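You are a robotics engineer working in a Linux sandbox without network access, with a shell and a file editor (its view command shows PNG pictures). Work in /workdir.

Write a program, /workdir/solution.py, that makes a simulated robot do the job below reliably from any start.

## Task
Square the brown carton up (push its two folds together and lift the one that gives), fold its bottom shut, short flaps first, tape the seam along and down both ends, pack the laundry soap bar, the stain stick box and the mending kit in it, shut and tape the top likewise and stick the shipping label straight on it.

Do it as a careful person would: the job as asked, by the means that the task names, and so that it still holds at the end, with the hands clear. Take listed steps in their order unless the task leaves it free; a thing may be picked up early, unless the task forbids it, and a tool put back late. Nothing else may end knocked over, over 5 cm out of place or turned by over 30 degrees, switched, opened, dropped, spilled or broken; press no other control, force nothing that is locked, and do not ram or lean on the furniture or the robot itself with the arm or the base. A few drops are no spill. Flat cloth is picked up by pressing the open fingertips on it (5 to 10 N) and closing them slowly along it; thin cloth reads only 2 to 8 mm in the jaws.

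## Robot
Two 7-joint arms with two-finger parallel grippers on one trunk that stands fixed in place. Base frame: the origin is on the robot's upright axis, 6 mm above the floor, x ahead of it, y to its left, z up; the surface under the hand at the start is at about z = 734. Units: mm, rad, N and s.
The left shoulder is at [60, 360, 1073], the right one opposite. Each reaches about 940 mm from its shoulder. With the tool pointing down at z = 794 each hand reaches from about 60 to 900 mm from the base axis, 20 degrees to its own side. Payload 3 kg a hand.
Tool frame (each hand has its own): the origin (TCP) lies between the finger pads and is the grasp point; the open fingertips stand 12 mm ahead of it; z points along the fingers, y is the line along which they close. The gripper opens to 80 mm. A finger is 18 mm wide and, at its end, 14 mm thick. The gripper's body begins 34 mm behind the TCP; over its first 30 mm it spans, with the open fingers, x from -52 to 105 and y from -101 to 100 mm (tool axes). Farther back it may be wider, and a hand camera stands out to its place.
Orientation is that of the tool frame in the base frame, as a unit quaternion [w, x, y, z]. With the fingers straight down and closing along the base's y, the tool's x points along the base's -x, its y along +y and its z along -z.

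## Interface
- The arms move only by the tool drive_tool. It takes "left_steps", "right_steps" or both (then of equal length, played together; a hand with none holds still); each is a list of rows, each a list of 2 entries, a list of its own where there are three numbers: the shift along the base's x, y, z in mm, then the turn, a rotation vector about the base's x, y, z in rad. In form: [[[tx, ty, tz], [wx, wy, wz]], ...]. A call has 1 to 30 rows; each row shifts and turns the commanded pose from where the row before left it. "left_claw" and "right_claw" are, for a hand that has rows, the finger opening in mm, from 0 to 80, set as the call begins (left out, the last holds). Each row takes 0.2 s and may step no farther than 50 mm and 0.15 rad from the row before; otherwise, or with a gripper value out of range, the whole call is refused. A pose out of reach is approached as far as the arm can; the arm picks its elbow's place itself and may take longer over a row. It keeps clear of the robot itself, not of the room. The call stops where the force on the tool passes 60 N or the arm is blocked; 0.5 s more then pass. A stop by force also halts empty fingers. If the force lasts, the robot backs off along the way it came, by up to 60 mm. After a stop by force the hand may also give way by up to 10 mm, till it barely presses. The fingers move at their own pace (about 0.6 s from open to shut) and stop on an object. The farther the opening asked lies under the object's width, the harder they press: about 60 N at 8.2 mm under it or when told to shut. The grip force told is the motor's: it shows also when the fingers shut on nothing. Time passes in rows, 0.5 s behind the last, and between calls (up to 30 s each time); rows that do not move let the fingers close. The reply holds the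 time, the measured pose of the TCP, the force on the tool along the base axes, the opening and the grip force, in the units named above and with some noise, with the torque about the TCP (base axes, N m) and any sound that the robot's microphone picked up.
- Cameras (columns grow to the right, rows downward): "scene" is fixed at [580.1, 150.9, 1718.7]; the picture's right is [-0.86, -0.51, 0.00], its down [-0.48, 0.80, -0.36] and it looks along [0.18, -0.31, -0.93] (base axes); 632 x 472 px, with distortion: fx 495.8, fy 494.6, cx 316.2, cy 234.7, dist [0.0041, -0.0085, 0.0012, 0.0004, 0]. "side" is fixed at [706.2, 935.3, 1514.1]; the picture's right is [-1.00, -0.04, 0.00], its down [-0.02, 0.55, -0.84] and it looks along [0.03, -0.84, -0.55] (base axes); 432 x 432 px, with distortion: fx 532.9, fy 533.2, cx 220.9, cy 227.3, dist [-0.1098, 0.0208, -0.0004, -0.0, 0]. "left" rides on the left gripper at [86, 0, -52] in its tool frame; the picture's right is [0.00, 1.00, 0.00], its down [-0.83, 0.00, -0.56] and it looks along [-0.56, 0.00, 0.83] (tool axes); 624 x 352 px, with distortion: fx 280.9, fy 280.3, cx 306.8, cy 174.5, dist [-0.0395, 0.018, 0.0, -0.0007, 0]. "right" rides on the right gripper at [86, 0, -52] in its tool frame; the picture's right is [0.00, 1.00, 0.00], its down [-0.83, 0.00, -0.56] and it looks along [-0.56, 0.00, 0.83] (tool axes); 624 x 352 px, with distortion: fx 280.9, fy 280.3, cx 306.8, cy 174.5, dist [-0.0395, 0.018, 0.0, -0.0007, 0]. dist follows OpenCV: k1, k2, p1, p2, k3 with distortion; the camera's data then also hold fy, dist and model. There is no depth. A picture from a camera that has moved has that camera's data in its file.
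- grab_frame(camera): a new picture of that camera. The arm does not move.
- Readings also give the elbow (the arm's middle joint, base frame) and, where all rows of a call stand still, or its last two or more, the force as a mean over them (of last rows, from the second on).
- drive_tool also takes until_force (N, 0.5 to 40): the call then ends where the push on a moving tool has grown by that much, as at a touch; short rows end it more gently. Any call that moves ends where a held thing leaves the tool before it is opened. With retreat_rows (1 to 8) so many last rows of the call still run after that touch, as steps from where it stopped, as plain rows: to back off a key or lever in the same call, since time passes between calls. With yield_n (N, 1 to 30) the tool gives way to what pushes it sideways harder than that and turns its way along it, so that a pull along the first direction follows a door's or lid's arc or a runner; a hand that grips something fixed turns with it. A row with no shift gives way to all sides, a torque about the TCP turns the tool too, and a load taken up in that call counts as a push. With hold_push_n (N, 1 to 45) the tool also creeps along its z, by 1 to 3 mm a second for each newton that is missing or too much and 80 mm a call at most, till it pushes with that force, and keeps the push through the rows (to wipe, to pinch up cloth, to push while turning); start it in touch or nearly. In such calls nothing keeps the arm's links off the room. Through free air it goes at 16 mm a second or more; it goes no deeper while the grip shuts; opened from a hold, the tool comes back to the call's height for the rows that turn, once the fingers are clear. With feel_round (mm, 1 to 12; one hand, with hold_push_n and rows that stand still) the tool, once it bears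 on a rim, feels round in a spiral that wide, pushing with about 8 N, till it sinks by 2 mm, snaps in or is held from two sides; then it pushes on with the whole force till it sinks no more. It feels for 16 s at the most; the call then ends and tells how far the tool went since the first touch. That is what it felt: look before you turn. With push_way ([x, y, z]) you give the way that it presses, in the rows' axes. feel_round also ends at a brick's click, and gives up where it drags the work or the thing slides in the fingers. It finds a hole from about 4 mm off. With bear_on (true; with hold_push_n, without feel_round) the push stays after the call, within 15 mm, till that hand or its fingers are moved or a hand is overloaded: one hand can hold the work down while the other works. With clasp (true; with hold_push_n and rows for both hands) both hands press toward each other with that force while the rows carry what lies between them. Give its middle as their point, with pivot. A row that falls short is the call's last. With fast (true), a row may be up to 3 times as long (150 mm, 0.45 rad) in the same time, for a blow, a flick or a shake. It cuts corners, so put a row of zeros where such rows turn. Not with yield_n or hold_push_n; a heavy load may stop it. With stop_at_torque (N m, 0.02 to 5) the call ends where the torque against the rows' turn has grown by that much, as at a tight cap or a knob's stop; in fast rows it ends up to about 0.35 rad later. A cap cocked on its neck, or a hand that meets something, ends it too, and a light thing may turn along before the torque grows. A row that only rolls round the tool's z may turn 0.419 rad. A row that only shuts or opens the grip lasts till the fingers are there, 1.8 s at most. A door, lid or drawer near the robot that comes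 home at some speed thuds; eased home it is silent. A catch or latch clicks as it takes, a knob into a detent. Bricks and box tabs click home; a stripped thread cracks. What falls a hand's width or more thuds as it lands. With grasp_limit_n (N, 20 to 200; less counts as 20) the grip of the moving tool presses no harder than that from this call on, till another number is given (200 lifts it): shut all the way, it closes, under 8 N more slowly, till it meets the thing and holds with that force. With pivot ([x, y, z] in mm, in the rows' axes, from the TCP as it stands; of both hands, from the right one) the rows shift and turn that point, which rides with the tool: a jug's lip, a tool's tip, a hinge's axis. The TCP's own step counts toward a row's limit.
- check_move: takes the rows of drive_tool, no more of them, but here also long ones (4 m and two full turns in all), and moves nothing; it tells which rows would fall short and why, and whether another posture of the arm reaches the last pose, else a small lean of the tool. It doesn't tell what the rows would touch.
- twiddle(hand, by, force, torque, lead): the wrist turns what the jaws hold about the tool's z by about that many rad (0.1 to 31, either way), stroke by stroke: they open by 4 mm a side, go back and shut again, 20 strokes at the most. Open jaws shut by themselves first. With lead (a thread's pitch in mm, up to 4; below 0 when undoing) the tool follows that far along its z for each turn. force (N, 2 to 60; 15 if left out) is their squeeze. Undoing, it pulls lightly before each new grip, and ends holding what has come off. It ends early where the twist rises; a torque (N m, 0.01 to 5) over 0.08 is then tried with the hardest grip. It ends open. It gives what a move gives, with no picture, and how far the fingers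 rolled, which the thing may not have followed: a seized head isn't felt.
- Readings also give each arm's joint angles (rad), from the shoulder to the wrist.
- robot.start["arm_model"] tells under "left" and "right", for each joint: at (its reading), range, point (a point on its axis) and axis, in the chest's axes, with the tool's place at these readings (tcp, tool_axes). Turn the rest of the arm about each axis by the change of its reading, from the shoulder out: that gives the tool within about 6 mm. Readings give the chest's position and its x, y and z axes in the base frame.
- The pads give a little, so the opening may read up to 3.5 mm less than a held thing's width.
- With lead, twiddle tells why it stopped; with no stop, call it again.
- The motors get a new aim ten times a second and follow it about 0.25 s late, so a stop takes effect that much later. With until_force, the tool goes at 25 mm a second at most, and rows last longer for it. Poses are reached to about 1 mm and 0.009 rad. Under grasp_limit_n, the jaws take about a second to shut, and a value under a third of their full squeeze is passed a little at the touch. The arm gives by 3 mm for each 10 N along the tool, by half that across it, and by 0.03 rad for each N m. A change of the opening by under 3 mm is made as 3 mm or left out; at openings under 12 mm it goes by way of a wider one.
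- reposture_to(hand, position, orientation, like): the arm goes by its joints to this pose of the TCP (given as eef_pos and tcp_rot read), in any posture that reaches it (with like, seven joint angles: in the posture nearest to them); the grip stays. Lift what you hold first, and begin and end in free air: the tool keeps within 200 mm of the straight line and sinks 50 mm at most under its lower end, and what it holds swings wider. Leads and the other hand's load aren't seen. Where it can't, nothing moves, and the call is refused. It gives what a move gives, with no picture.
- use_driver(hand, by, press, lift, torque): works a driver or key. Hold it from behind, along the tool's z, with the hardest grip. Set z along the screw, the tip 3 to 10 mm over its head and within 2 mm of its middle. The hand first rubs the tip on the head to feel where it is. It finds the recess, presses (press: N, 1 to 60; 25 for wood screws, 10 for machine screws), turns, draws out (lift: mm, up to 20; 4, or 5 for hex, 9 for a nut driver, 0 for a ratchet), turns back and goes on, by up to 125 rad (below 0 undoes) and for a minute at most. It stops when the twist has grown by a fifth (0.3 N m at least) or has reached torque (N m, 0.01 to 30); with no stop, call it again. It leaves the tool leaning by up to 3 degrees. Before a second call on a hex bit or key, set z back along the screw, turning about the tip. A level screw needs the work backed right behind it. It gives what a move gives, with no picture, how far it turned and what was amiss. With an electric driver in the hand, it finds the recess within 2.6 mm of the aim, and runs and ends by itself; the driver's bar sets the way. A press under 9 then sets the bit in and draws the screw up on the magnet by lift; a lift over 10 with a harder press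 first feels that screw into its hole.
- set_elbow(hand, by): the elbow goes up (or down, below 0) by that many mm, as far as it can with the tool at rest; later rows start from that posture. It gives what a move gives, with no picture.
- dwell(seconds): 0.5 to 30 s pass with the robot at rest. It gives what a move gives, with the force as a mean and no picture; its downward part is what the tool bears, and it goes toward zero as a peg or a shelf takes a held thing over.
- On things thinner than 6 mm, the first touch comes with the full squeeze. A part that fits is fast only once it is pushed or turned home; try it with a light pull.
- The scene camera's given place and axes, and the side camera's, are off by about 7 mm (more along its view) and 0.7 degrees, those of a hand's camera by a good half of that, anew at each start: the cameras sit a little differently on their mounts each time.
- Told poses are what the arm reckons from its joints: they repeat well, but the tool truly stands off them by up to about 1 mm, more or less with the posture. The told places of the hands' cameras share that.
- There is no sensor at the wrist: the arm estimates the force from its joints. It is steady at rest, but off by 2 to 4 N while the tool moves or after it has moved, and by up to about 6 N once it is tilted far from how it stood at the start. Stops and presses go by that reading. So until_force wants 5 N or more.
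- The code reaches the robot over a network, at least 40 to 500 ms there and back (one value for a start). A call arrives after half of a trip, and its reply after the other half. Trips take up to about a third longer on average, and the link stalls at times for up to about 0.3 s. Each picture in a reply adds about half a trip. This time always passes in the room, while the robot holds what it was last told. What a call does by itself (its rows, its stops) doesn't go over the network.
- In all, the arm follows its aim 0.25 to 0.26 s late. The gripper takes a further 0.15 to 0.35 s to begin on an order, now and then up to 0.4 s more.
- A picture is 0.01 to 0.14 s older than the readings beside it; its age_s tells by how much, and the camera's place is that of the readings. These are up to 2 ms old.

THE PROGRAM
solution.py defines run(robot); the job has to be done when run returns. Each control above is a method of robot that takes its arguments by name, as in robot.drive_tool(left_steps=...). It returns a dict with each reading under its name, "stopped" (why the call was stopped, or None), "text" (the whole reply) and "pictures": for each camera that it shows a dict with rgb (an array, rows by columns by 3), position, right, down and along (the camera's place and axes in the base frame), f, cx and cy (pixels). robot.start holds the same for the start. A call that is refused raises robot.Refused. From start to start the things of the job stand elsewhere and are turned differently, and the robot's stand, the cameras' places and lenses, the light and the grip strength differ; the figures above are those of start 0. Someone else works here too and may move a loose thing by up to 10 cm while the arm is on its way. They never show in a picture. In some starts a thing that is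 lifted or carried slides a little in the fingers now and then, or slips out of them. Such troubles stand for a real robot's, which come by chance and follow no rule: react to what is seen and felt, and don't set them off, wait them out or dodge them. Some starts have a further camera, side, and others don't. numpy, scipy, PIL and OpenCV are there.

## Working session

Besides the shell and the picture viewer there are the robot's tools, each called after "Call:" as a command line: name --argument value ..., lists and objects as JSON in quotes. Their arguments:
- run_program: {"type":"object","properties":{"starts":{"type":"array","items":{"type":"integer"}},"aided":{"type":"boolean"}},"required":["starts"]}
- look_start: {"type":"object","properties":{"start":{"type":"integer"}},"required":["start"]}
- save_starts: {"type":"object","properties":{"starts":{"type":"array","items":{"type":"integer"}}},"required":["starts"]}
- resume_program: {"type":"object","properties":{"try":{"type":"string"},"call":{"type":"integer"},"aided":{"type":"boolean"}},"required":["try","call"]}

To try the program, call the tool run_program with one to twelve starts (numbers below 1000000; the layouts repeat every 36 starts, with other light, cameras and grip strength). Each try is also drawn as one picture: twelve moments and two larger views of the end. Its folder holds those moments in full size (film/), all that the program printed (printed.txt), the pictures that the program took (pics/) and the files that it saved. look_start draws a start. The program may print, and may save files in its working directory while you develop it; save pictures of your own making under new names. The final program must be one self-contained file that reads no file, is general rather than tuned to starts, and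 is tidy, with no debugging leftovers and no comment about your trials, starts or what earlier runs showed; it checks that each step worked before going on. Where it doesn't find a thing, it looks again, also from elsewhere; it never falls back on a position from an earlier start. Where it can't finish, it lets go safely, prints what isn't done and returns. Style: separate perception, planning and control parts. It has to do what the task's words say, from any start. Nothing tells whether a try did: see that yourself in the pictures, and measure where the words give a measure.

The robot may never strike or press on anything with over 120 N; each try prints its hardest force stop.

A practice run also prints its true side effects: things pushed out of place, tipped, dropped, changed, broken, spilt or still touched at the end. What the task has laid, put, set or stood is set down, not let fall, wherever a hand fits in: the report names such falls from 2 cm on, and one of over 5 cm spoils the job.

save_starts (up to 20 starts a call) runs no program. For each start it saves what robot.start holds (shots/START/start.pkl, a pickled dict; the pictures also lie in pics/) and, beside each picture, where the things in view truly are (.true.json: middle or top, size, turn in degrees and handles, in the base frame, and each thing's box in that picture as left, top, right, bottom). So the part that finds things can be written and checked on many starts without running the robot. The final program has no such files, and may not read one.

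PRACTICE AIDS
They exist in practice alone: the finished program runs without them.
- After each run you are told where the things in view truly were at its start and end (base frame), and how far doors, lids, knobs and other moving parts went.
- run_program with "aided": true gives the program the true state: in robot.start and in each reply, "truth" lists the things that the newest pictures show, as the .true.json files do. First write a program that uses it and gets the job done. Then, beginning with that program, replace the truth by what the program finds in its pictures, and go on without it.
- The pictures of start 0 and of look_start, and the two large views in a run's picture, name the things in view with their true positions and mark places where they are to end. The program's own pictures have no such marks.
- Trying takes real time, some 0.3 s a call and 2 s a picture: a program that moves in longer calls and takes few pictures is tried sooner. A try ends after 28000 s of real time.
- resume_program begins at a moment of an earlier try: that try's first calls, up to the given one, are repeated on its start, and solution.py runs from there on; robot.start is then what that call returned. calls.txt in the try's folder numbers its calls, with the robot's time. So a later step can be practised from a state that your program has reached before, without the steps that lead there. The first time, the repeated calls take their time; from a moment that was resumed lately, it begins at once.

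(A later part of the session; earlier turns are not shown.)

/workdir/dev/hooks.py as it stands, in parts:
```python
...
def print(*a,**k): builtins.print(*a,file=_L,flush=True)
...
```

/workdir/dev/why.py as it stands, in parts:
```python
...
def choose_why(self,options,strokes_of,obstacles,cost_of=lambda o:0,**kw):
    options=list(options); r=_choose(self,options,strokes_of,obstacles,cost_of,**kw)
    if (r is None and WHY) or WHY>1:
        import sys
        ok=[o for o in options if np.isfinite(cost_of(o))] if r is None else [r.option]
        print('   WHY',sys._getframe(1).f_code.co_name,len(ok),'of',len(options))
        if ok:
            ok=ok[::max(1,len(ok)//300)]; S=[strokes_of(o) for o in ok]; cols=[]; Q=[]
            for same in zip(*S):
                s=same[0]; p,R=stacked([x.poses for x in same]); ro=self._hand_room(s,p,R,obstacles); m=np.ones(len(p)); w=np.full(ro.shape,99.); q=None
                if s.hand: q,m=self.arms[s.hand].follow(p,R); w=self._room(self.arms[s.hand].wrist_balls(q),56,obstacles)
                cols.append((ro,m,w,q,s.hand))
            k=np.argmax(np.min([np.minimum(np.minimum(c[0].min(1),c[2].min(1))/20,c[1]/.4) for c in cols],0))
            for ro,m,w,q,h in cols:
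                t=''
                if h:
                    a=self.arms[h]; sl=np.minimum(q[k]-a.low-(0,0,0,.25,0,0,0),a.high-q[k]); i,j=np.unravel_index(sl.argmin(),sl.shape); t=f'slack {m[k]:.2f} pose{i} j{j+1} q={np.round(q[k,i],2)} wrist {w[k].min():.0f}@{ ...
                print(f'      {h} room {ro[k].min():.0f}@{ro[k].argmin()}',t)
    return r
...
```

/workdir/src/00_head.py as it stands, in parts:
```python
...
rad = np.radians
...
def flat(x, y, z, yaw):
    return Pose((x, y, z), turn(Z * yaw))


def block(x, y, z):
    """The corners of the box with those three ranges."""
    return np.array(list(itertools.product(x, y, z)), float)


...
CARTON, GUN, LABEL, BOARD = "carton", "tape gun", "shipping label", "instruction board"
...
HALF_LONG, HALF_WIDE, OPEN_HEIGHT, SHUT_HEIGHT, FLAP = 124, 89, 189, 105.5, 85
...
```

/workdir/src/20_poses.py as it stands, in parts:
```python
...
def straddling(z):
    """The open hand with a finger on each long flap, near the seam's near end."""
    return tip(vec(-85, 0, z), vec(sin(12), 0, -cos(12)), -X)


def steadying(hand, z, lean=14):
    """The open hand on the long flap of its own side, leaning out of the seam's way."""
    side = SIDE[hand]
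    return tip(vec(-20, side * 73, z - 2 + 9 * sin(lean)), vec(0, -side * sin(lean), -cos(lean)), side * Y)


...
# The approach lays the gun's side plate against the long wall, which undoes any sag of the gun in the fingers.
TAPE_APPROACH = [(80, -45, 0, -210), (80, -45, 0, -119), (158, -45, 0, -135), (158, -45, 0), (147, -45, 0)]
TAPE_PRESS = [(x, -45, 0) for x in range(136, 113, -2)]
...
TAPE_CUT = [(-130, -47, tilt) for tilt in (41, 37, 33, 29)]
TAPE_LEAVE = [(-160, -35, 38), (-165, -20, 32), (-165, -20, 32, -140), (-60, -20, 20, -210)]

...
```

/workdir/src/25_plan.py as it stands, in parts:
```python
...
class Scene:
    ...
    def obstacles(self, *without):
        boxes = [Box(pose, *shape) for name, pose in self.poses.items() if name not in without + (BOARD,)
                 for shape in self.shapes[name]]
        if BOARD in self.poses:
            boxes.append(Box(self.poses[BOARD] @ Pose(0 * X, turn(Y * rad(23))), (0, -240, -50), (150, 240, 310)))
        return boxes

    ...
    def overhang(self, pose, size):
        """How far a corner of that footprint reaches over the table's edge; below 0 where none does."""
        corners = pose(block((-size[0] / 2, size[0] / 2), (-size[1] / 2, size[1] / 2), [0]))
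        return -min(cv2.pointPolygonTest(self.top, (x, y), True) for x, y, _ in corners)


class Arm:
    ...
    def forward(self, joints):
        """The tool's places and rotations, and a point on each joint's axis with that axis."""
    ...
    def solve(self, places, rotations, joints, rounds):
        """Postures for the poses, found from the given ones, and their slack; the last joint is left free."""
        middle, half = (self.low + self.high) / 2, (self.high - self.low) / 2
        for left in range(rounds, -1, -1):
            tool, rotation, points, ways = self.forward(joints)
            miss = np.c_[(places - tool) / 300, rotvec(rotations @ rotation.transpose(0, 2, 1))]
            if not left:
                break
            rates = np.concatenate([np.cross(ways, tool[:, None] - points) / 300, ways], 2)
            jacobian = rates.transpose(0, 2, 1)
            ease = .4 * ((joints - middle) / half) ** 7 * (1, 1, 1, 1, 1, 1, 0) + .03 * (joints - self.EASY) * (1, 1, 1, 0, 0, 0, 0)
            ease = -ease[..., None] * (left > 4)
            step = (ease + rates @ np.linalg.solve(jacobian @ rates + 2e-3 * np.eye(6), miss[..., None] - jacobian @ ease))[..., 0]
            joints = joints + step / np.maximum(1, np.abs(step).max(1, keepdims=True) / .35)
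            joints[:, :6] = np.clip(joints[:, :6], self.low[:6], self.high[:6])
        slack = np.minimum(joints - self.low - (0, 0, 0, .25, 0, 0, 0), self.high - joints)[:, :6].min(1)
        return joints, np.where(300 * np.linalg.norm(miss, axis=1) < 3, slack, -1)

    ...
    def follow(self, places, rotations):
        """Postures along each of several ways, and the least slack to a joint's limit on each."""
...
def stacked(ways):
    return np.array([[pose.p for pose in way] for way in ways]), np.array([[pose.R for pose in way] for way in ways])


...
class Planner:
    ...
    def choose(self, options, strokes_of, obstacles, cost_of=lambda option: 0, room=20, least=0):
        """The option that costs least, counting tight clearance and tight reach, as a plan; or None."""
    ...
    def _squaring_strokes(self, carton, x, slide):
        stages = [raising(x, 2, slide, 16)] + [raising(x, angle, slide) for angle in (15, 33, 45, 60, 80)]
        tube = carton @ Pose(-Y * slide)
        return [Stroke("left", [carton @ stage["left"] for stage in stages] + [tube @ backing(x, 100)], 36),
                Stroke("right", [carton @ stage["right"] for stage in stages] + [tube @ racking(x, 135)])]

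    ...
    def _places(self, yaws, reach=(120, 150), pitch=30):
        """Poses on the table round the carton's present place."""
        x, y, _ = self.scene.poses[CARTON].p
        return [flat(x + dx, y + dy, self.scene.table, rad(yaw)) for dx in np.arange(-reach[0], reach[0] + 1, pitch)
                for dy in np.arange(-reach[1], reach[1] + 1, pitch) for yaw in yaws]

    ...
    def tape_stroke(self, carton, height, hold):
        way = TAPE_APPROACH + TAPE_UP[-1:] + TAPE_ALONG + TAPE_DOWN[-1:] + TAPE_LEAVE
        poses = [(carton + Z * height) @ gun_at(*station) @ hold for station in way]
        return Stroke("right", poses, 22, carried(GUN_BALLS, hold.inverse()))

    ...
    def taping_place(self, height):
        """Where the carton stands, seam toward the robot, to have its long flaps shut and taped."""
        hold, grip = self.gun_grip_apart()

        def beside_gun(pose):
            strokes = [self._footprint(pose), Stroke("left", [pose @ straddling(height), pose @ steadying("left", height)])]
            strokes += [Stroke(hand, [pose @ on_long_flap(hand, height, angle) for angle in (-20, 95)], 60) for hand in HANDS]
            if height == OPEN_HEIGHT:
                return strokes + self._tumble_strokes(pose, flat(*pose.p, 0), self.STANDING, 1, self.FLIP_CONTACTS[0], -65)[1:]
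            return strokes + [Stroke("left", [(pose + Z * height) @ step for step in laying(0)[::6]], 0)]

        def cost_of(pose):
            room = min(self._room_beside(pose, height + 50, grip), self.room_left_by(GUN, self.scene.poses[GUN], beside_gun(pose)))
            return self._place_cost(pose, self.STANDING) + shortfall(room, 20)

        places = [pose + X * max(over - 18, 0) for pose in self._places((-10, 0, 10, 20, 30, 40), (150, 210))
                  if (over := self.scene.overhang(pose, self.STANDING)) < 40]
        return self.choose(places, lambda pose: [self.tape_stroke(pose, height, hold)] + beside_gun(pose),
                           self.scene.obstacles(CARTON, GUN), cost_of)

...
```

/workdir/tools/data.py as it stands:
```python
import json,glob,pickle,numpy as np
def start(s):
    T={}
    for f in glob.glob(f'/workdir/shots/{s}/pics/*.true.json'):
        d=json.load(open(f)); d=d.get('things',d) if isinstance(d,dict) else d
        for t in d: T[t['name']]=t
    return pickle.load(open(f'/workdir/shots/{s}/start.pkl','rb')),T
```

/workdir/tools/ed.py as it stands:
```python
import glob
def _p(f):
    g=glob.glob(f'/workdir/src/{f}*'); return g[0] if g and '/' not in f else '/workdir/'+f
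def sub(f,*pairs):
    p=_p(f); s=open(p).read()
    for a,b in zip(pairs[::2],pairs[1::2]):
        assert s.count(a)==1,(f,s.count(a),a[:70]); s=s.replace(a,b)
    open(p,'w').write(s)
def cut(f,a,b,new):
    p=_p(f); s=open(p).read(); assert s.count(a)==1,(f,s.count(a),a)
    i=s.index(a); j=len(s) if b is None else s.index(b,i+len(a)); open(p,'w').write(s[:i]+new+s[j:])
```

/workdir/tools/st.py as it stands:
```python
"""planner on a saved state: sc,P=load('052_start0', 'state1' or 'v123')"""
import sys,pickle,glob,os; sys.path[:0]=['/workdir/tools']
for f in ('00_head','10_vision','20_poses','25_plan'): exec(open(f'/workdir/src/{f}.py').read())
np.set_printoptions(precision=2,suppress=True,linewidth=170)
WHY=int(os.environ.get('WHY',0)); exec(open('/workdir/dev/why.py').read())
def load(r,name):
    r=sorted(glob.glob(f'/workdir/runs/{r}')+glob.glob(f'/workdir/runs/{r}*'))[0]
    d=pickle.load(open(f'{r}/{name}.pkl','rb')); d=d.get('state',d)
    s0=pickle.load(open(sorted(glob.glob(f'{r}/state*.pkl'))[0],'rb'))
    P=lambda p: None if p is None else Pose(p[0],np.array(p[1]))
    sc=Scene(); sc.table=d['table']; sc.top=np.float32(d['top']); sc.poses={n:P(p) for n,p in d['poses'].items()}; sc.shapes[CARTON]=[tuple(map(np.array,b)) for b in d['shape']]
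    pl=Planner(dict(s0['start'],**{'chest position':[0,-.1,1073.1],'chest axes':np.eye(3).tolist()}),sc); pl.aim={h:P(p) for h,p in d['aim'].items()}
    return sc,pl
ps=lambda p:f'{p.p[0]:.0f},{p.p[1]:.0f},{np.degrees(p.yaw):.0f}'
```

```bash
cd /workdir && cat lg; grep -n -A14 '^\[3[89]\]' runs/069_start3/log.txt | cut -c1-330 | head -24; echo; grep -B1 -A22 '^\[11[5]\]' runs/069_start14/log.txt | cut -c1-330 | head -24
```

```text
#!/bin/bash
# lg [run] [from-regex] [to-regex] : compact log
r=${1:-$(./last)}; [ -d "$r" ] || r=$(ls -d runs/$1* | head -1)
sed -n "/${2:-STEP}/,/${3:-^ZZZ}/p" $r/log.txt | sed -E 's/ g(79\.[89]|80\.[01])//g; s/<[a-z_]+ +\|/ |/' | { [ -n "$Q" ] && cat || sed -E 's/ q[-0-9.,]+//g'; } | { [ -n "$G" ] && cat || sed -E 's/ (soap|stick|kit|label|feede|tape):[^ ]*//g'; } | cut -c1-${W:-170} | grep -v "^  File\|^    [ ~^]*$\|^AIM\|^Traceback\|^    [a-z]" | head -${N:-60}
59:[38] snap<square_up PIC right carto:698,-163,733/-95 soap:771,35,748/-1 stick:643,35,749/3 kit:716,131,745/-55 label:920,140,806/-70 bw=178 lw=2 rw=2
60-     track stain stick box -> 643.6,35.0,2.9 
61:[39] 88s open_out<square_up  |l 698,-27,757 F1,-1,1 g36.1 q0.4,1.0,0.2,1.3,-0.1,0.7,-1.1 |r 664,-424,774 F-1,0,1 g80.2 q-0.2,0.7,0.0,1.9,0.4,0.6,-0.4
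62-[40] 90s open_out<square_up  |l 698,-27,745 F1,-2,1 g36.1 q0.4,1.1,0.2,1.3,-0.1,0.7,-1.1 |r 664,-424,761 F2,-0,1 g80.2 q-0.2,0.7,0.0,1.9,0.4,0.6,-0.4
63-[41] 92s open_out<square_up  |l 699,-35,745 F3,16,-0 g35.7 q0.4,1.1,0.2,1.3,-0.1,0.8,-1.1 |r 665,-418,762 F-1,-16,0 g80.2 q-0.1,0.7,0.0,1.9,0.4,0.6,-0.4
64-[42] 96s open_out<square_up  |l 685,-157,746 F1,3,-2 g36.1 q0.6,1.5,0.2,0.5,-0.1,1.1,-1.0 |r 659,-486,888 F0,-1,0 g80.2 q-0.2,0.5,-0.0,1.9,0.4,0.8,-0.4 left hand out of reach, approached as far as the arm can: row 19 (row 19: the arm is stretched; short by 7.0 mm and 0.0 rad)
65-  !! FellShort a hand fell short of its goal
66-FAILED step 1 call 42: FellShort a hand fell short of its goal
67-  File "solution.py", line 2485, in run
68-    print(f'=== STEP {k} {steps[k][0]} call {spy.n} real {time.time()-t0:.0f}s cpu {time.process_time():.0f}s'); steps[k][1]()
69-                                                                                                                 ~~~~~~~~~~~^^
70-  File "solution.py", line 1952, in square_up
71-    self.open_out(*plan.option[1:])
72-    ~~~~~~~~~~~~~^^^^^^^^^^^^^^^^^^
73-  File "solution.py", line 1967, in open_out
74-    self.arms.move(folds(angles))
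75-    ~~~~~~~~~~~~~~^^^^^^^^^^^^^^^

[114] 360s _cross<travel  |l 476,-180,1146 F0,2,0 g80.0 q0.8,0.3,0.2,1.5,-0.1,1.2,0.1 |r 475,-481,1146 F3,-0,-2 g80.0 q-0.2,-0.4,-0.1,2.3,0.1,1.2,-1.2
[115] 362s travel<look  |l 475,-181,1147 F0,2,1 g80.0 q0.8,0.3,0.2,1.5,-0.1,1.2,0.1 |r 474,-480,1146 F3,-0,-2 g80.0 q-0.2,-0.4,-0.1,2.3,0.1,1.2,-1.2
[116] snap<look PIC left carto:601,-244,879/-180/t90 soap:557,-25,759/-143 stick:537,91,760/8 kit:669,89,756/-93 label:778,-14,817/-79 bb=53 fb=53 lb=92 rb=92 bw=91 lw=89 rw=89
[117] snap<look PIC right carto:601,-244,879/-180/t90 soap:557,-25,759/-143 stick:537,91,760/8 kit:669,89,756/-93 label:778,-14,817/-79 bb=53 fb=53 lb=92 rb=92 bw=91 lw=89 rw=89
     fit_standing -> (599.8,-331.1,-0.1 0.44 [54.14 52.64]) 
=== STEP 5 tape the bottom call 117 real 298s cpu 24s
[118] 366s _cross<travel  |l 509,-317,1048 F0,2,1 g80.0 q1.0,1.1,0.0,0.4,-0.2,1.5,0.9 |r 380,-600,1072 F1,-1,-4 g80.0 q-0.5,-0.5,-0.1,2.5,-0.1,1.1,-0.6 left hand out of reach, approached as far as the arm can: row 8 (row 8: the arm is stretched; short by 17.0 mm and 0.087 rad)
  !! FellShort a hand fell short of its goal
[119] 372s _cross<travel  |l 378,461,1072 F-1,1,1 g80.0 q0.5,-0.9,-0.7,2.7,-0.6,1.3,0.2
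[120] 374s _reposture<_cross repost |l 380,460,1072 F-1,2,2 g80.0 q-0.1,-0.7,-0.2,2.7,-0.1,1.1,-0.2
[121] 375s _cross<travel  |r 380,-600,1072 F2,0,0 g80.0 q-0.5,-0.5,-0.1,2.5,-0.1,1.1,-0.6
[122] 381s _cross<travel  |l 476,-242,1237 F-1,1,0 g80.0 q0.8,0.9,0.7,0.4,-0.8,1.9,1.0 left hand out of reach, approached as far as the arm can: row 23 (row 23: the arm is stretched; short by 15.0 mm and 0.0 rad)
  !! FellShort a hand fell short of its goal
FAILED step 5 call 122: FellShort a hand fell short of its goal
  File "solution.py", line 2183, in hold_flaps_shut
    arms.travel(Stroke("left", [top @ straddling(0), top @ steadying("left", 0)]), above=95)
    ~~~~~~~~~~~^^^^^^^^^^^^^^^^^^^^^^^^^^^^^^^^^^^^^^^^^^^^^^^^^^^^^^^^^^^^^^^^^^^^^^^^^^^^^
  File "solution.py", line 1687, in travel
    self._cross({hand: stroke}, without, twist, {})
    ~~~~~~~~~~~^^^^^^^^^^^^^^^^^^^^^^^^^^^^^^^^^^^^
  File "solution.py", line 1669, in _cross
    self.move({hand: [along(way, part) for part in parts] for hand, (way, _) in routes.items()}, 49, 1.06 * twist, jaws=jaws)
    ~~~~~~~~~^^^^^^^^^^^^^^^^^^^^^^^^^^^^^^^^^^^^^^^^^^^^^^^^^^^^^^^^^^^^^^^^^^^^^^^^^^^^^^^^^^^^^^^^^^^^^^^^^^^^^^^^^^^^^^^^
  File "solution.py", line 1594, in move
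```

```bash
cd /workdir && cat > /tmp/t.py <<'E'
from st import *
import re,glob
sc,P=load('069_start14','state5')
a=P.arms['left']; print(a.low,a.high); print(a.points)
top=sc.poses[CARTON]+Z*OPEN_HEIGHT
for poses in ([top@straddling(0)+95*Z,top@straddling(0),top@steadying('left',0)],):
    q,m=a.follow(*stacked([poses])); print(q,m)
    _,_,pts,_=a.forward(q[0]); print(np.linalg.norm(pts[:,4]-pts[:,1],axis=1))
for v in (.0,.1,.2,.3,.4,.45,.5,.6,.7,.8,1):
    q=a.EASY.copy(); q[3]=v; _,_,pts,_=a.forward(q[None]); print(v,np.linalg.norm(pts[0,4]-pts[0,1]).round(1),end='; ')
qs=[]
for f in glob.glob('runs/06*/log.txt'):
    for l in open(f):
        for m in re.finditer(r' q([-0-9.,]+)',l):
            v=m.group(1).split(',')
            if len(v)==7: qs.append((float(v[3]),'stretched' in l))
import collections; print(sorted(collections.Counter(q for q in qs if q[0]<.9).items()))
E
./py /tmp/t.py; grep -h "making_room\|track carton" runs/069_start3/log.txt
```

```text
[-2.86 -1.73 -2.86  0.1  -2.86 -0.58 -3.65] [2.86 1.73 2.86 3.04 2.86 3.12 2.08]
[[  60.   359.9 1073.1]
 [  60.   359.9 1073.1]
 [  95.   352.5 1387.1]
 [ 172.6  326.1 1377.8]
 [ 526.3  204.3 1258.2]
 [ 526.3  204.3 1258.2]
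 [ 609.4  175.3 1151.2]]
[[[ 1.03  1.22  0.08  0.25 -0.25  1.56  1.03]
  [ 1.    1.17  0.1   0.58 -0.28  1.3   1.09]
  [ 0.66  0.91  0.29  1.1  -0.07  0.97 -0.71]]] [-1.]
[715.01 718.25 683.6 ]
0.0 700.0; 0.1 707.4; 0.2 713.0; 0.3 716.8; 0.4 718.9; 0.45 719.3; 0.5 719.2; 0.6 717.8; 0.7 714.5; 0.8 709.5; 1 694.2; [((0.4, False), 3), ((0.4, True), 6), ((0.5, False), 12), ((0.5, True), 5), ((0.6, False), 9), ((0.6, True), 2), ((0.7, False), 49), ((0.8, False), 100)]
     making_room -> (() ([-40. -10.   0.] -12 130)) 2s
     track carton -> 698.1,-164.1,-4.8 
```

```bash
cd /workdir && cat > /tmp/e.py <<'E'
from ed import *
sub('25_plan','(0, 0, 0, .25, 0, 0, 0)','(0, 0, 0, .6, 0, 0, 0)',
'[pose @ straddling(height), pose @ steadying("left", height)]','[pose @ straddling(height + 80), pose @ steadying("left", height)]')
E
./py /tmp/e.py; ./py tools/pp.py 2>&1 | cut -c1-200 | grep "\[\.\|NONE\|!!"; grep -h "out of reach" runs/06*/log.txt | sed 's/.*out of reach//' | sed -E 's/[0-9]+(\.[0-9]+)?/N/g' | sort | uniq -c
```

```text
 2 sq [-80. -10.] (0, 100) dr up T [.22 20] 563,-240,10 t g 0 f P R t s l mDRAG T t L 15 s l 18s
 3 sq [-60. -10.] (-12, 130) dr up T NONE !! 'NoneType' object has no attri 9s
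 4 sq [-40. -10.] (12, 100) dr up T [.19 22] 578,-189,10 t g 0 f P R t s l mDRAG T t L 15 s r 20s
 5 sq [-20. -10.] (0, 100) dr up T [.19 23] 632,-178,0 t g 0 f P R t s l mDRAG T t L 0 s r 20s
 6 sq [-60. -50.] (0, 100) dr up T 685,-145,-10 t g 0 f P R t sDRAG lDRAG mDRAG T [.23 -1] t L 15 s r 25s
 7 sq [-20.  20.] (0, 160) [.52 8] dr up [.69 4] T [.22 31] 557,-247,10 t g 0 f P R t s l m T [.22 14] t L 0 s r 15s
 8 sq [-80. -10.] (0, 100) dr up T 679,-173,-10 t g 0 f P R t s l[.20 22] mDRAG T t L 15 s r 20s
 9 sq [-120.   20.] (-12, 100) LAUN [.16 14] dr up T [.20 10] 680,-177,-10 t g 7 f P R t sDRAG[.84 1] l mDRAG T t L 15 s r 30s
10 sq [-80. -20.] (0, 100) dr up T [.20 25] 637,-159,0 t g 0 f P R t sDRAG lDRAG m T t L 0 s r 19s
11 sq [-40. -30.] (0, 160) dl up [.63 5] T [.20 22] 577,-195,10 t g 0 f P L t s l mDRAG T t L 15 s l 17s
12 sq [-20. -10.] (0, 130) dr up T [.18 23] 631,-202,0 t g 0 f P R t s[.41 8] l mDRAG T t L 30 s l 19s
13 sq [0. 0.] (0, 100) [.24 15] up T [.19 20] 632,-179,0 t g 0 f P R t s l mDRAG T t L 0 s r 19s
14 sq [-120.   20.] (0, 100) dr up T [.16 25] 583,-290,0 t g 0 f P R t s l mDRAG T t L 0 s r 19s
15 sq [-40. -10.] (-12, 130) dr up T [.18 19] 660,-187,-10 t g 0 f P R t s l mDRAG[.21 22] T t L 15 s r 14s
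16 sq [-80.   0.] (-12, 100) [.05 9] dr up T [.15 20] 695,-159,-10 t g 0 f P R t l sDRAG mDRAG T [.08 95] t L 0 s r 18s
17 sq [-120.  -40.] (-12, 130) dr up T [.18 32] 622,-214,0 t g 0 f P R t s l mDRAG T [.22 106] t L 0 s r 20s
18 sq [0. 0.] (-12, 130) up T [.19 51] 617,-243,0 t g 0 f P R t s l mDRAG T t L 0 s r 18s
20 sq [-40. -60.] (0, 100) dr up T [.22 47] 556,-255,10 t g 0 f P R t s[.75 5] l mDRAG T [.23 74] t L 15 s l 18s
21 sq [-60. -60.] (0, 100) dr up T [.23 47] 546,-269,10 t g 0 f P R t s[.88 7] l mDRAG T t L 0 s r 17s
22 sq [-40. -40.] (0, 100) dr up T [.24 28] 549,-272,10 t g 0 f P R t s[.82 4] l mDRAG T t L 0 s r 19s
23 sq [-40. -50.] (0, 100) dr up T [.07 29] 701,-111,-10 t g 0 f P R t sDRAG[.97 1] lDRAG mDRAG T NONE !! 'NoneType' object has no attri 24s
24 sq [0. 0.] (0, 160) up T [.20 14] 593,-295,0 t g 0 f P R t s l mDRAG T [.22 92] t L 0 s r 16s
25 sq [ 40. -40.] (0, 100) TAPE dr up T 681,-149,-10 t g 0 f P L t s[.41 9] l m T t L 0 s l 21s
26 sq [0. 0.] (0, 100) up T [.23 31] 688,-158,-10 t g 0 f P L t s l mDRAG T t L 15 s l 17s
28 sq [-40. -40.] (0, 100) dr up T [.17 37] 613,-259,0 t g 0 f P R t l sDRAG mDRAG T t L 15 s r 20s
29 sq [-60. -30.] (0, 100) dr up T [.19 20] 626,-216,0 t g 0 f P R t s[.07 34] l mDRAG T t L 0 s l 19s
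30 sq [-40. -10.] (0, 100) dr up T [.12 23] 698,-131,-10 t g 0 f P R t s[.10 64] lDRAG[.13 3] mDRAG T t L 0 s r 24s
31 sq [-60.   0.] (0, 100) dr up T [.22 30] 522,-294,10 t g 0 f P R t s l[.73 7] mDRAG T [.13 22] t L 0 s r 15s
32 sq [-40.  20.] (12, 100) dr up T 638,-76,0 t g 0 f P R t l[.21 33] sDRAG mDRAG T [.27 -2] t L 0 s r 18s
33 sq [ 20. -20.] (0, 130) dr up T [.18 21] 624,-206,0 t g 0 f P R t s l mDRAG T [.24 57] t L 0 s r 14s
34 sq [-120.  -20.] (0, 160) dr up T 685,-177,-10 t g 0 f P R t s[.27 8] l mDRAG T t L 0 s r 17s
35 sq [-60. -40.] (0, 100) dr up T [.23 18] 675,-200,-10 t g 0 f P R t s l mDRAG T t L 0 s r 17s
      1 , approached as far as the arm can: row N (row N: joint N, N at its end (N is at the shoulder); short by N mm and N rad
      1 , approached as far as the arm can: row N (row N: joint N, N at its end (N is at the shoulder); short by N mm and N rad)
     12 , approached as far as the arm can: row N (row N: the arm is stretched; short by N mm and N rad)
      1 , approached as far as the arm can: row N (row N: the arm is stretched; short by N mm and N rad) heard: snap
      4 , approached as far as the arm can: row N (row N: the arm would meet the other arm; short by N mm and N rad)
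```

```bash
cd /workdir && cat > /tmp/e.py <<'E'
from ed import *
sub('25_plan','(0, 0, 0, .6, 0, 0, 0)','(0, 0, 0, .5, 0, 0, 0)','(15, 33, 45, 60, 80)','(15, 33, 50, 65, 80)',
'self._places((-10, 0, 10, 20, 30, 40), (150, 210))','self._places(range(-30, 21, 10), (150, 210))')
E
./py /tmp/e.py; sed -i 's/(0,0,0,.25,0,0,0)/(0,0,0,.5,0,0,0)/' dev/why.py; ./py tools/pp.py 3 23 16 30 6 32 29 14 2>&1 | cut -c1-200;  WHY=2 ./py tools/pp.py 3 2>&1 | grep -A8 taping_place | cut -c1-200
```

```text
 3 sq [-60. -10.] (-12, 130) dr up T [.04 0] 694,-93,-10 t g [.19 38] 32 f P R t s lDRAG mDRAG T [.12 107] t L 0 s r 17s
23 sq [-40. -50.] (0, 100) dr up T 714,-21,-20 t g 0 f P R t sDRAG[.97 1] lDRAG mDRAG T t L 15 s r 22s
16 sq [-80.   0.] (-12, 100) [.15 9] dr up T 695,-159,-10 t g 0 f P R t l sDRAG mDRAG T t L 0 s r 18s
30 sq [-40. -10.] (0, 100) dr up T [.22 38] 698,-161,-10 t g 0 f P R t s[.11 64] lDRAG[.23 3] mDRAG T t L 0 s r 26s
 6 sq [-60. -50.] (0, 100) dr up T 685,-145,-10 t g 0 f P R t sDRAG lDRAG mDRAG T t L 15 s r 24s
32 sq [-40.  20.] (12, 100) dr up T 638,-76,0 t g 0 f P R t l[.21 33] sDRAG mDRAG T [.27 -2] t L 0 s r 23s
29 sq [-60. -30.] (0, 100) dr up T [.20 20] 626,-216,0 t g 0 f P R t s[.17 34] l mDRAG T t L 0 s r 21s
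14 sq [-120.   20.] (0, 100) dr up T [.22 23] 583,-200,10 t g 0 f P R t s l mDRAG T t L 0 s r 17s
```

```bash
cd /workdir && PYTHONUNBUFFERED=1 WHY=2 ./py tools/pp.py 3 2>&1 | grep -A7 taping_place | cut -c1-200
```

```text
   WHY taping_place 1 of 561
      right room 114@8 slack 0.04 pose3 j4 q=[0.1  1.06 0.   0.65 1.02 1.26 1.61] wrist 346@3
      None room 0@0 
      left room 154@1 slack 0.88 pose1 j4 q=[ 0.24  0.69  0.32  1.49  0.04  0.91 -1.28] wrist 300@1
      left room 167@1 slack 0.75 pose1 j4 q=[ 0.38  0.77  0.17  1.36  0.38  0.91 -1.46] wrist 280@1
      right room 201@1 slack 1.06 pose0 j4 q=[ 0.12  0.3   0.04  1.98  0.57  0.8  -1.62] wrist 312@1
      left room 19@1 slack 0.69 pose4 j2 q=[0.14 1.03 0.13 1.32 1.64 1.35 1.21] wrist 126@4
      right room 73@0 slack 0.74 pose5 j2 q=[-0.08  0.99 -0.02  1.4   1.51  1.65  1.18] wrist 126@5
--
   WHY taping_place 1 of 515
      right room 145@8 slack 0.12 pose11 j4 q=[ 0.12 -0.49 -0.1   2.91  1.6   0.85  0.19] wrist 275@3
      None room 172@0 
      left room 162@1 slack 0.67 pose1 j4 q=[ 0.31  0.95  0.35  1.28 -0.07  0.86 -1.19] wrist 267@1
      left room 140@1 slack 0.49 pose1 j4 q=[ 0.46  1.04  0.18  1.1   0.33  0.87 -1.4 ] wrist 249@1
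      right room 140@1 slack 1.05 pose0 j4 q=[ 0.05  0.44  0.03  1.98  0.65  0.72 -1.82] wrist 237@1
      left room 141@1 slack 0.84 pose1 j4 q=[ 0.52  0.86  0.24  1.44 -0.83  0.55 -0.45] wrist 223@1
   WHY turning 1 of 165
```

```bash
cd /workdir && sed -i 's/(-165, -20, 32), (-165, -20, 32, -140)/(-165, -20, 20), (-165, -20, 20, -140)/' src/20_poses.py && PYTHONUNBUFFERED=1 WHY=2 ./py tools/pp.py 3 2>&1 | grep -A2 "taping_place\|^ 3" | cut -c1-200; ./lg 063_start3 "STEP 4" "STEP 5" | grep -i "taping\|fit_st"; grep "taping_place" runs/063_start3/log.txt
```

```text
   WHY taping_place 1 of 561
      right room 114@8 slack 0.04 pose3 j4 q=[0.1  1.06 0.   0.65 1.02 1.26 1.61] wrist 346@3
      None room 0@0 
--
   WHY taping_place 1 of 515
      right room 145@8 slack 0.14 pose8 j5 q=[ 0.29 -0.08  0.3   2.8   2.72  0.89 -0.86] wrist 275@3
      None room 146@0 
--
 3 sq [-60. -10.] (-12, 130) dr up T [.04 0] 694,-93,-10 t g [.19 38] 32 f P R t s lDRAG mDRAG T [.14 127] t L 0 s r 18s
     taping_place -> 697.1,-112.9,-10.0 
     fit_standing -> (700.3,-114.1,-10.1 1.71 [-1.22  1.12]) 
     fit_standing -> (699.4,-114.8,-10.6 1.88 [53.65 54.2 ]) 
     taping_place -> 697.1,-112.9,-10.0 
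```

Call:
look_start --start 3

```text
time: 0.0
left_eef_pos: [604.2, 220.4, 991.1]
left_tcp_rot: [0.0, -0.001, 1.0, 0.0]
left_force: [0.0, 0.0, 0.0]
left_moment: [0.0, 0.0, 0.0]
left_finger_gap: 80.2
left_grasp_force: 0.1
left_joint angles: [0.164, 0.133, 0.089, 2.117, -0.016, 0.892, 0.264]
left_elbow: [180.9, 333.0, 1375.0]
right_eef_pos: [476.2, -246.8, 1033.7]
right_tcp_rot: [0.0, 0.001, 1.0, 0.0]
right_force: [0.0, 0.0, 0.0]
right_moment: [0.0, 0.0, 0.0]
right_finger_gap: 80.2
right_grasp_force: 0.0
right_joint angles: [0.126, -0.307, 0.136, 2.501, 0.051, 0.946, 0.227]
right_elbow: [41.2, -351.1, 1399.0]
chest position: [-0.0, -0.0, 1072.9]
chest axes: [[1.0, 0.0004, 0.0], [-0.0004, 1.0, 0.0], [0.0, 0.0, 1.0]]
pictures: runs/070_start3/pics/000_scene.png, runs/070_start3/pics/000_right.png, runs/070_start3/pics/000_left.png, runs/070_start3/pics/000_side.png
```

View /workdir/runs/070_start3/pics/000_scene.png

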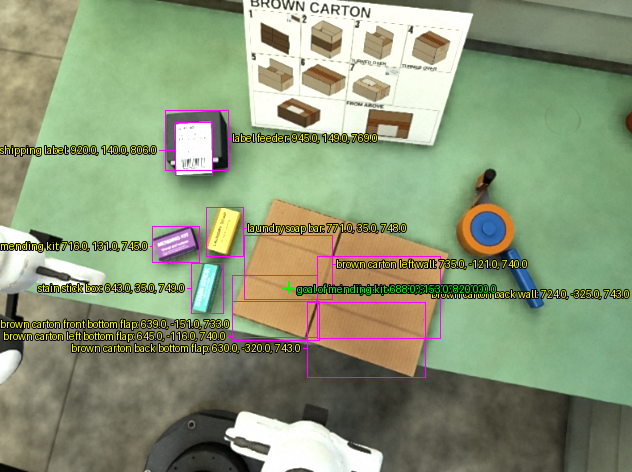

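```bash
cd /workdir && cat > /tmp/e.py <<'E'
from ed import *
sub('20_poses','(158, -45, 0, -135), (158, -45, 0), (147, -45, 0)]','(153, -45, 0, -135), (150, -45, 0)]')
sub('25_plan','''        places = [pose + X * max(over - 18, 0) for pose in self._places(range(-30, 21, 10), (150, 210))
                  if (over := self.scene.overhang(pose, self.STANDING)) < 40]
        return self.choose(places, lambda pose: [self.tape_stroke(pose, height, hold)] + beside_gun(pose),
                           self.scene.obstacles(CARTON, GUN), cost_of)
''','''        def best(places):
            places = [pose + X * max(over - 18, 0) for pose in places if (over := self.scene.overhang(pose, self.STANDING)) < 48]
            return self.choose(places, lambda pose: [self.tape_stroke(pose, height, hold)] + beside_gun(pose),
                               self.scene.obstacles(CARTON, GUN), cost_of)

        plan = best(self._places(range(-30, 21, 10), (150, 210))) or best(self._places(range(-25, 16, 5), (150, 210), 15))
        return plan and best([plan.option @ flat(x, y, 0, rad(yaw)) for x, y, yaw in block((0, -10, 10), (0, -15, 15), (0, -5, 5))])
''')
E
./py /tmp/e.py; ./py tools/pp.py 3 23 30 29 2>&1 | cut -c1-200; N=150 W=150 G=1 ./lg 069_start15 "STEP 5" | grep -v "_cross\|travel" | sed -E 's/ (soap|stick|kit|label|feede):[^ ]*//g' | head -90
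```

```text
 3 sq [-60. -10.] (-12, 130) dr up T [.18 17] 696,-121,-10 t g [.19 38] 32 f P R t s lDRAG mDRAG T [.19 116] t L 0 s r 19s
23 sq [-40. -50.] (0, 100) dr up T 724,-24,-20 t g 0 f P R t sDRAG[.97 1] lDRAG mDRAG T t L 15 s r 26s
30 sq [-40. -10.] (0, 100) dr up T 700,-146,-15 t g 0 f P R t s[.11 64] lDRAG[.23 3] mDRAG T t L 0 s r 24s
29 sq [-60. -30.] (0, 100) dr up T [.22 31] 626,-246,0 t g 0 f P R t s[.17 34] l mDRAG T t L 0 s r 20s
=== STEP 5 tape the bottom call 110 real 256s cpu 20s
[114] 310s hold_flaps_shut |l 599,-189,958 F-2,3,6
[115] 312s hold_flaps_shut |l 598,-190,944 F-2,3,19 g78.8
[118] snap<grip_gun PIC right carto:664,-292,879/-11/t90 tape:707,-59
     track tape gun -> 703.0,-597.9,22.0 
[119] 321s grip_gun |r 674,-630,772 F-2,-0,-0 g56.0
[120] 322s jaws |r 673,-630,772 F-1,1,3 g22.0/26.8
[121] 324s run_tape |r 672,-629,861 F-2,0,-6 g22.0/26.9
[124] 336s roll |r 859,-243,1068 F0,-4,-4 g22.0/27.7
[125] 337s roll |r 859,-243,1068 F0,-4,-4 g22.0/26.9
[126] 338s roll |r 849,-241,1068 F0,-4,-6 g22.0/26.7
[127] 339s roll |r 847,-241,1068 F3,-4,-5 g22.0/26.8
[128] 341s roll |r 845,-240,1067 F4,-4,-5 g22.0/27.0
[129] 342s roll |r 843,-240,1067 F2,-4,-5 g22.0/26.7
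[130] 343s roll |r 842,-240,1067 F3,-5,-6 g22.0/27.1 heard: rip
[131] 350s roll |r 767,-223,1120 F4,-4,-1 g22.4/27.0 heard: rip, rip
[132] 353s roll |r 721,-213,1120 F1,-4,4 g23.8/26.6
[133] 357s run_tape |l 679,-128,970 F-0,0,-1
[134] 360s run_tape |l 679,-128,945 F-2,0,14
[135] 366s roll |r 476,-164,1098 F-0,-4,2 g23.4/26.6 heard: rip, rip, rip, rip
[136] 367s roll |r 476,-164,1098 F-1,-4,2 g23.4/27.0
[137] 370s roll |r 448,-157,1081 F-2,-3,4 g24.8/26.8 heard: rip
[138] 372s roll |r 454,-159,1076 F-2,-4,4 g24.8/27.2 heard: rip
[139] 377s roll |r 435,-154,1014 F-2,-3,3 g29.4/27.5 heard: rip
[140] 380s roll |r 469,-161,1044 F-1,-4,4 g31.8/26.8 heard: rip
[141] 382s roll |r 480,-164,1050 F-4,-3,7 g32.5/26.9
[142] 384s roll |r 492,-166,1058 F-3,-4,9 g32.5/27.3
[143] 385s roll |r 504,-169,1064 F-3,-3,11 g33.2/27.1 heard: rip
  !! Failure the tape was not cut
[147] 398s set_down |r 672,-629,786 F-1,1,-5 g22.0/27.3
[148] 400s set_down |r 673,-630,774 F-4,1,4 g22.0/26.7
[149] 402s jaws |r 673,-630,774 F-2,0,-1 g56.0
[150] 403s set_down |r 673,-629,860 F-2,1,-1 g56.0
[151] 405s tape  |l 679,-128,1025 F0,2,-1
[154] snap<look PIC left carto:663,-290,879/-11/t90 bb=90 fb=90 lb=90
[155] snap<look PIC right carto:663,-290,879/-11/t90 bb=90 fb=90 lb=9
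     fit_standing -> (683.9,-206.3,-11.6 0.91 []) 
[158] snap<look PIC right carto:663,-290,879/-11/t90 bb=90 fb=90 lb=9
[161] snap<look PIC right carto:663,-290,879/-11/t90 bb=90 fb=90 lb=9
     tape_cover -> (1.00 0.00 1.00) 
[164] 432s hold_flaps_shut |l 598,-190,955 F1,-1,0
[165] 434s hold_flaps_shut |l 598,-190,944 F-0,0,18
[168] snap<grip_gun PIC right carto:664,-291,879/-11/t90 tape:702,-60
     track tape gun -> 698.1,-601.1,22.4 
[169] 441s grip_gun |r 669,-634,772 F-2,1,0 g56.0
[170] 443s jaws |r 669,-634,772 F-1,2,2 g22.0/27.0
[171] 444s run_tape |r 669,-634,861 F-2,1,-5 g22.0/26.9
[175] 457s roll |r 860,-244,1068 F-1,-3,-5 g22.0/26.4
[176] 458s roll |r 860,-244,1068 F-1,-3,-5 g22.0/26.3
[177] 460s roll |r 849,-242,1067 F0,-5,-5 g22.0/27.1
[178] 461s roll |r 848,-242,1067 F2,-4,-4 g22.0/27.0
[179] 462s roll |r 846,-242,1068 F3,-4,-6 g22.0/27.2
[180] 463s roll |r 844,-242,1068 F4,-5,-6 g22.0/27.6 heard: rip
[181] 470s roll |r 768,-224,1119 F2,-5,-3 g22.4/27.4 heard: rip, rip
[182] 474s roll |r 722,-215,1119 F-0,-4,2 g24.1/27.5
[183] 478s run_tape |l 679,-128,970 F-1,1,0
[184] 480s run_tape |l 679,-129,945 F-1,1,16
[185] 487s roll |r 475,-165,1096 F-1,-5,2 g24.1/26.9 heard: rip, rip, rip, rip, rip
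[186] 488s roll |r 475,-165,1096 F-1,-5,2 g24.1/27.0
[187] 491s roll |r 447,-159,1080 F-2,-3,4 g25.2/27.1 heard: rip
[188] 492s roll |r 453,-160,1074 F-3,-3,3 g25.2/26.8 heard: rip
[189] 497s roll |r 434,-156,1011 F-1,-2,5 g30.1/27.5 heard: rip
[190] 501s roll |r 469,-163,1042 F-3,-3,4 g32.2/26.8 heard: rip
[191] 502s roll |r 479,-165,1049 F-2,-3,8 g32.9/27.0
[192] 504s roll |r 492,-168,1056 F-3,-4,11 g33.2/27.1
[193] 506s roll |r 503,-170,1062 F-3,-4,13 g34.3/27.3 heard: rip
  !! Failure the tape was not cut
[197] 518s set_down |r 669,-634,786 F-2,0,-4 g22.0/26.8
[198] 520s set_down |r 668,-634,776 F-2,2,6 g22.0/27.4
[199] 522s jaws |r 668,-634,775 F-2,-1,1 g56.0
[200] 524s set_down |r 667,-633,859 F-1,0,-0 g56.0
[201] 526s tape  |l 679,-129,1026 F1,1,-0
[205] snap<look PIC left carto:662,-291,879/-11/t90 bb=90 fb=90 lb=90
[206] snap<look PIC right carto:662,-291,879/-11/t90 bb=90 fb=90 lb=9
     fit_standing -> (682.4,-206.2,-11.8 0.76 []) 
[209] snap<look PIC right carto:662,-291,879/-11/t90 bb=90 fb=90 lb=9
[212] snap<look PIC right carto:662,-291,879/-11/t90 bb=90 fb=90 lb=9
     tape_cover -> (1.00 0.00 1.00) 
[216] 557s hold_flaps_shut |l 597,-189,954 F0,1,2
[217] 559s hold_flaps_shut |l 597,-189,944 F1,2,17
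[220] snap<grip_gun PIC right carto:662,-291,879/-11/t90 tape:698,-60
     track tape gun -> 694.1,-603.9,22.7 
[221] 566s grip_gun |r 664,-637,773 F-2,0,0 g56.0
[222] 568s jaws |r 664,-636,773 F0,-0,0 g22.0/26.9
[223] 569s run_tape |r 664,-636,862 F-1,0,-5 g22.0/26.6
[227] 582s roll |r 858,-244,1068 F-3,-5,-5 g22.0/27.6
[228] 583s roll |r 858,-244,1068 F-3,-4,-5 g22.0/26.8
[229] 585s roll |r 848,-242,1068 F-1,-4,-6 g22.0/27.2
[230] 586s roll |r 846,-242,1068 F-0,-4,-3 g22.0/26.5
[231] 587s roll |r 844,-242,1069 F2,-4,-5 g22.0/27.1
```

```bash
cd /workdir && sed -i 's/^TAPE_ROUND = .*/TAPE_ROUND = [(-132, 7, 41), (-144, 12, 42), (-142, 1, 42), (-140, -6, 43)]/' src/20_poses.py && N=900 W=130 G=1 ./lg 069_start7 "STEP 7" "STEP 8" | sed -E 's/ (label|feede|carto|tape):[^ ]*//g; s/ [a-z][a-z]=[0-9]+//g' > /tmp/l7; grep -n "!!\|thud\|PIC\|close_up" /tmp/l7 | head -40
```

```text
6:[201] snap<pack_good PIC right soap:470,-1,751/158 stick:527,77,752/177 kit:616,-24,748/-24
98:[292] snap<lies_between_fingers PIC right soap:470,-1,751/158 stick:527,77,752/177 kit:616,-24,748/-24 l
99:     close_up stain  0,0,0 0,0,2 0.91
133:[326] 721s _cross |r 592,-216,1010 F-0,-1,0 g35.3 heard: thud
136:[329] snap<hangs_well PIC right soap:470,-1,751/158 stick:555,-147,752/57/t180 kit:616,-24,748/-24 label
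137:     close_up stain L -24,0,4 -0,-30,-0 0.45
156:[348] snap<look PIC right soap:470,-1,751/158 stick:555,-147,752/57/t180 kit:616,-24,748/-24
161:[352] snap<look PIC left soap:470,-1,751/158 stick:555,-147,752/57/t180 kit:616,-24,748/-24
165:[355] snap<look PIC left soap:470,-1,751/158 stick:555,-147,752/57/t180 kit:616,-24,748/-24
168:[358] snap<look PIC left soap:470,-1,751/158 stick:555,-147,752/57/t180 kit:616,-24,748/-24
174:[361] snap<pack_good PIC right soap:470,-1,751/158 stick:555,-147,752/57/t180 kit:616,-24,748/-24
179:[365] snap<lies_between_fingers PIC right soap:470,-1,751/158 stick:555,-147,752/57/t180 kit:616,-24,748
180:     close_up laund  0,0,-0 0,0,0 0.85
186:[371] snap<hangs_well PIC right soap:635,-323,982/-180/t10 stick:555,-147,752/57/t180 kit:616,-24,748/-2
187:     close_up laund L 2,-3,9 0,6,-0 0.72
201:[385] snap<look PIC right soap:626,-328,757/-179/t5 stick:555,-147,752/57/t180 kit:616,-24,748/-24 label
219:[400] snap<look PIC left  
223:[403] snap<look PIC left  
226:[406] snap<look PIC left  
231:[409] snap<pack_good PIC right  
251:[427] snap<lies_between_fingers PIC right  
252:     close_up stain  0,0,0 0,0,0 0.99
286:[461] 946s _cross |r 606,-298,1009 F-3,-1,2 g35.3 heard: thud
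289:[464] snap<hangs_well PIC right soap:626,-328,757/-179/t5 stick:460,-16,752/99/t90 kit:616,-24,748/-24 l
290:     close_up stain L -23,-8,4 -0,-29,0 0.27
309:[483] snap<look PIC right soap:626,-328,757/-179/t5 stick:460,-16,752/99/t90 kit:616,-24,748/-24
313:[486] snap<look PIC left soap:626,-328,757/-179/t5 stick:460,-16,752/99/t90 kit:616,-24,748/-24
317:[489] snap<look PIC left soap:626,-328,757/-179/t5 stick:460,-16,752/99/t90 kit:616,-24,748/-24
320:[492] snap<look PIC left soap:626,-328,757/-179/t5 stick:460,-16,752/99/t90 kit:616,-24,748/-24
325:[495] snap<pack_good PIC right soap:626,-328,757/-179/t5 stick:460,-16,752/99/t90 kit:616,-24,748/-24 la
346:[513] snap<lies_between_fingers PIC right soap:626,-328,757/-179/t5 stick:460,-16,752/99/t90 kit:616,-24
347:     close_up stain  0,0,0 0,0,-1 0.94
382:[548] 1082s travel |r 609,-296,998 F-0,-3,2 g35.3 heard: thud
383:[549] snap<hangs_well PIC right soap:626,-328,756/-179/t5 stick:602,-241,759/115/t180 kit:616,-24,748/-2
384:     close_up stain L -25,-8,5 0,-29,0 0.26
403:[568] snap<look PIC right soap:626,-328,756/-179/t5 stick:602,-241,759/115/t180 kit:616,-24,748/-24 labe
423:[585] snap<look PIC right soap:626,-333,757/-176/t5 stick:603,-253,759/113/t180 kit:616,-24,748/-24 labe
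441:[601] snap<look PIC right soap:626,-343,758/-165/t4 stick:603,-269,759/107/t180 kit:616,-24,748/-24 labe
458:[616] snap<look PIC right soap:628,-360,758/-163 stick:604,-289,758/107/t178 kit:616,-24,748/-24
477:[633] snap<look PIC right soap:629,-377,758/-163 stick:604,-306,758/107/t177 kit:616,-24,748/-24
```

```bash
cd /workdir && sed -n '100,140p;270,290p;368,384p' /tmp/l7 | sed -E 's/ F[-0-9,]+//' | cut -c1-70 | paste - - | column -t -s$'\t'
```

```text
bash: column: command not found
```

```bash
cd /workdir && sed -n '114,140p;272,290p;368,384p' /tmp/l7 | sed -E 's/ F[-0-9,]+//' | cut -c1-70 | paste - - 
```

```text
[307] 690s jaws |r 542,76,765 g47.3	[308] 692s jaws |r 542,76,765 g42.3
[309] 693s jaws |r 542,76,765 g46.2	[310] 695s jaws |r 542,76,765 g40.3
[311] 697s jaws |r 542,76,765 g35.8/0.8	[312] 698s wait<squeeze dwell |l 379,461,1064 |r 542,76,765 F-3,-3,2 g
[313] 699s wait<squeeze dwell |l 379,461,1064 |r 542,76,765 F-3,-3,2 g	[314] 700s wait<squeeze dwell |l 379,461,1064 |r 542,76,765 F-3,-3,2 g
[315] 701s wait<squeeze dwell |l 379,461,1064 |r 542,76,765 F-3,-3,2 g	[316] 702s wait<squeeze dwell |l 379,461,1064 |r 542,76,765 F-3,-3,2 g
[317] 703s wait<squeeze dwell |l 379,461,1064 |r 542,76,765 F-3,-3,2 g	[318] 706s take_good |r 542,76,777 g36.1/1.9
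[319] 707s wait<squeeze dwell |l 379,461,1064 |r 542,76,777 F-2,-2,-1 	[320] 708s wait<squeeze dwell |l 379,461,1064 |r 542,76,777 F-2,-2,-1 
[321] 709s wait<squeeze dwell |l 379,461,1064 |r 542,76,777 F-2,-2,-1 	[322] 710s wait<squeeze dwell |l 379,461,1064 |r 542,76,777 F-2,-2,-1 
[323] 711s wait<squeeze dwell |l 379,461,1064 |r 542,76,777 F-2,-2,-1 	[324] 712s wait<squeeze dwell |l 379,461,1064 |r 542,76,777 F-2,-2,-1 
[325] 714s take_good |r 542,76,809 g36.1/1.8	[326] 721s _cross |r 592,-216,1010 g35.3 heard: thud
[327] 723s _cross |r 610,-321,1010 g35.3	[328] 724s travel |r 610,-321,999 g35.3
[329] snap<hangs_well PIC right soap:470,-1,751/158 stick:555,-147,752	     close_up stain L -24,0,4 -0,-30,-0 0.45
[330] 730s stow |r 600,-327,821 g35.3	[331] 733s stow |r 598,-327,776 g35.3
[332] 734s wait<squeeze dwell |l 379,461,1064 |r 598,-327,776 F-1,-2,2	[447] 924s wait<squeeze dwell |l 380,460,1063 g79.5 |r 505,-76,765 F0,
[448] 926s wait<squeeze dwell |l 380,460,1063 g79.5 |r 505,-76,765 F0,	[449] 927s wait<squeeze dwell |l 380,460,1063 g79.5 |r 505,-76,765 F0,
[450] 928s wait<squeeze dwell |l 380,460,1063 g79.5 |r 505,-76,765 F0,	[451] 929s wait<squeeze dwell |l 380,460,1063 g79.5 |r 505,-76,765 F0,
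[452] 930s wait<squeeze dwell |l 380,460,1063 g79.5 |r 505,-76,765 F0,	[453] 932s take_good |r 505,-76,776 g36.1/1.5
[454] 933s wait<squeeze dwell |l 380,460,1063 g79.5 |r 505,-76,776 F-1	[455] 934s wait<squeeze dwell |l 380,460,1063 g79.5 |r 505,-76,776 F-1
[456] 936s wait<squeeze dwell |l 380,460,1063 g79.5 |r 505,-76,776 F-1	[457] 937s wait<squeeze dwell |l 380,460,1063 g79.5 |r 505,-76,776 F-1
[458] 938s wait<squeeze dwell |l 380,460,1063 g79.5 |r 505,-76,776 F-1	[459] 939s wait<squeeze dwell |l 380,460,1063 g79.5 |r 505,-76,776 F-1
[460] 940s take_good |r 505,-76,809 g36.1/1.4	[461] 946s _cross |r 606,-298,1009 g35.3 heard: thud
[462] 948s _reposture<_cross repost |r 608,-298,1010 g35.3	[463] 949s travel |r 608,-297,998 g35.3
[464] snap<hangs_well PIC right soap:626,-328,757/-179/t5 stick:460,-1	     close_up stain L -23,-8,4 -0,-29,0 0.27
[534] 1062s wait<squeeze dwell |l 380,461,1063 g79.5 |r 457,1,765 F-1,	[535] 1063s wait<squeeze dwell |l 380,461,1063 g79.5 |r 457,1,765 F-1,
[536] 1064s wait<squeeze dwell |l 380,461,1063 g79.5 |r 457,1,765 F-1,	[537] 1065s wait<squeeze dwell |l 380,461,1063 g79.5 |r 457,1,765 F-1,
[538] 1066s wait<squeeze dwell |l 380,461,1063 g79.5 |r 457,1,765 F-1,	[539] 1068s take_good |r 457,1,776 g36.1/2.0
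[540] 1069s wait<squeeze dwell |l 380,461,1063 g79.5 |r 457,1,776 F-1,	[541] 1070s wait<squeeze dwell |l 380,461,1063 g79.5 |r 457,1,776 F-1,
[542] 1072s wait<squeeze dwell |l 380,461,1063 g79.5 |r 457,1,776 F-1,	[543] 1073s wait<squeeze dwell |l 380,461,1063 g79.5 |r 457,1,776 F-1,
[544] 1074s wait<squeeze dwell |l 380,461,1063 g79.5 |r 457,1,776 F-1,	[545] 1075s wait<squeeze dwell |l 380,461,1063 g79.5 |r 457,1,776 F-1,
[546] 1076s take_good |r 457,0,810 g36.1/1.3	[547] 1081s _cross |r 608,-296,1009 g35.8/1.5
[548] 1082s travel |r 609,-296,998 g35.3 heard: thud	[549] snap<hangs_well PIC right soap:626,-328,756/-179/t5 stick:602,-2
     close_up stain L -25,-8,5 0,-29,0 0.26	
```

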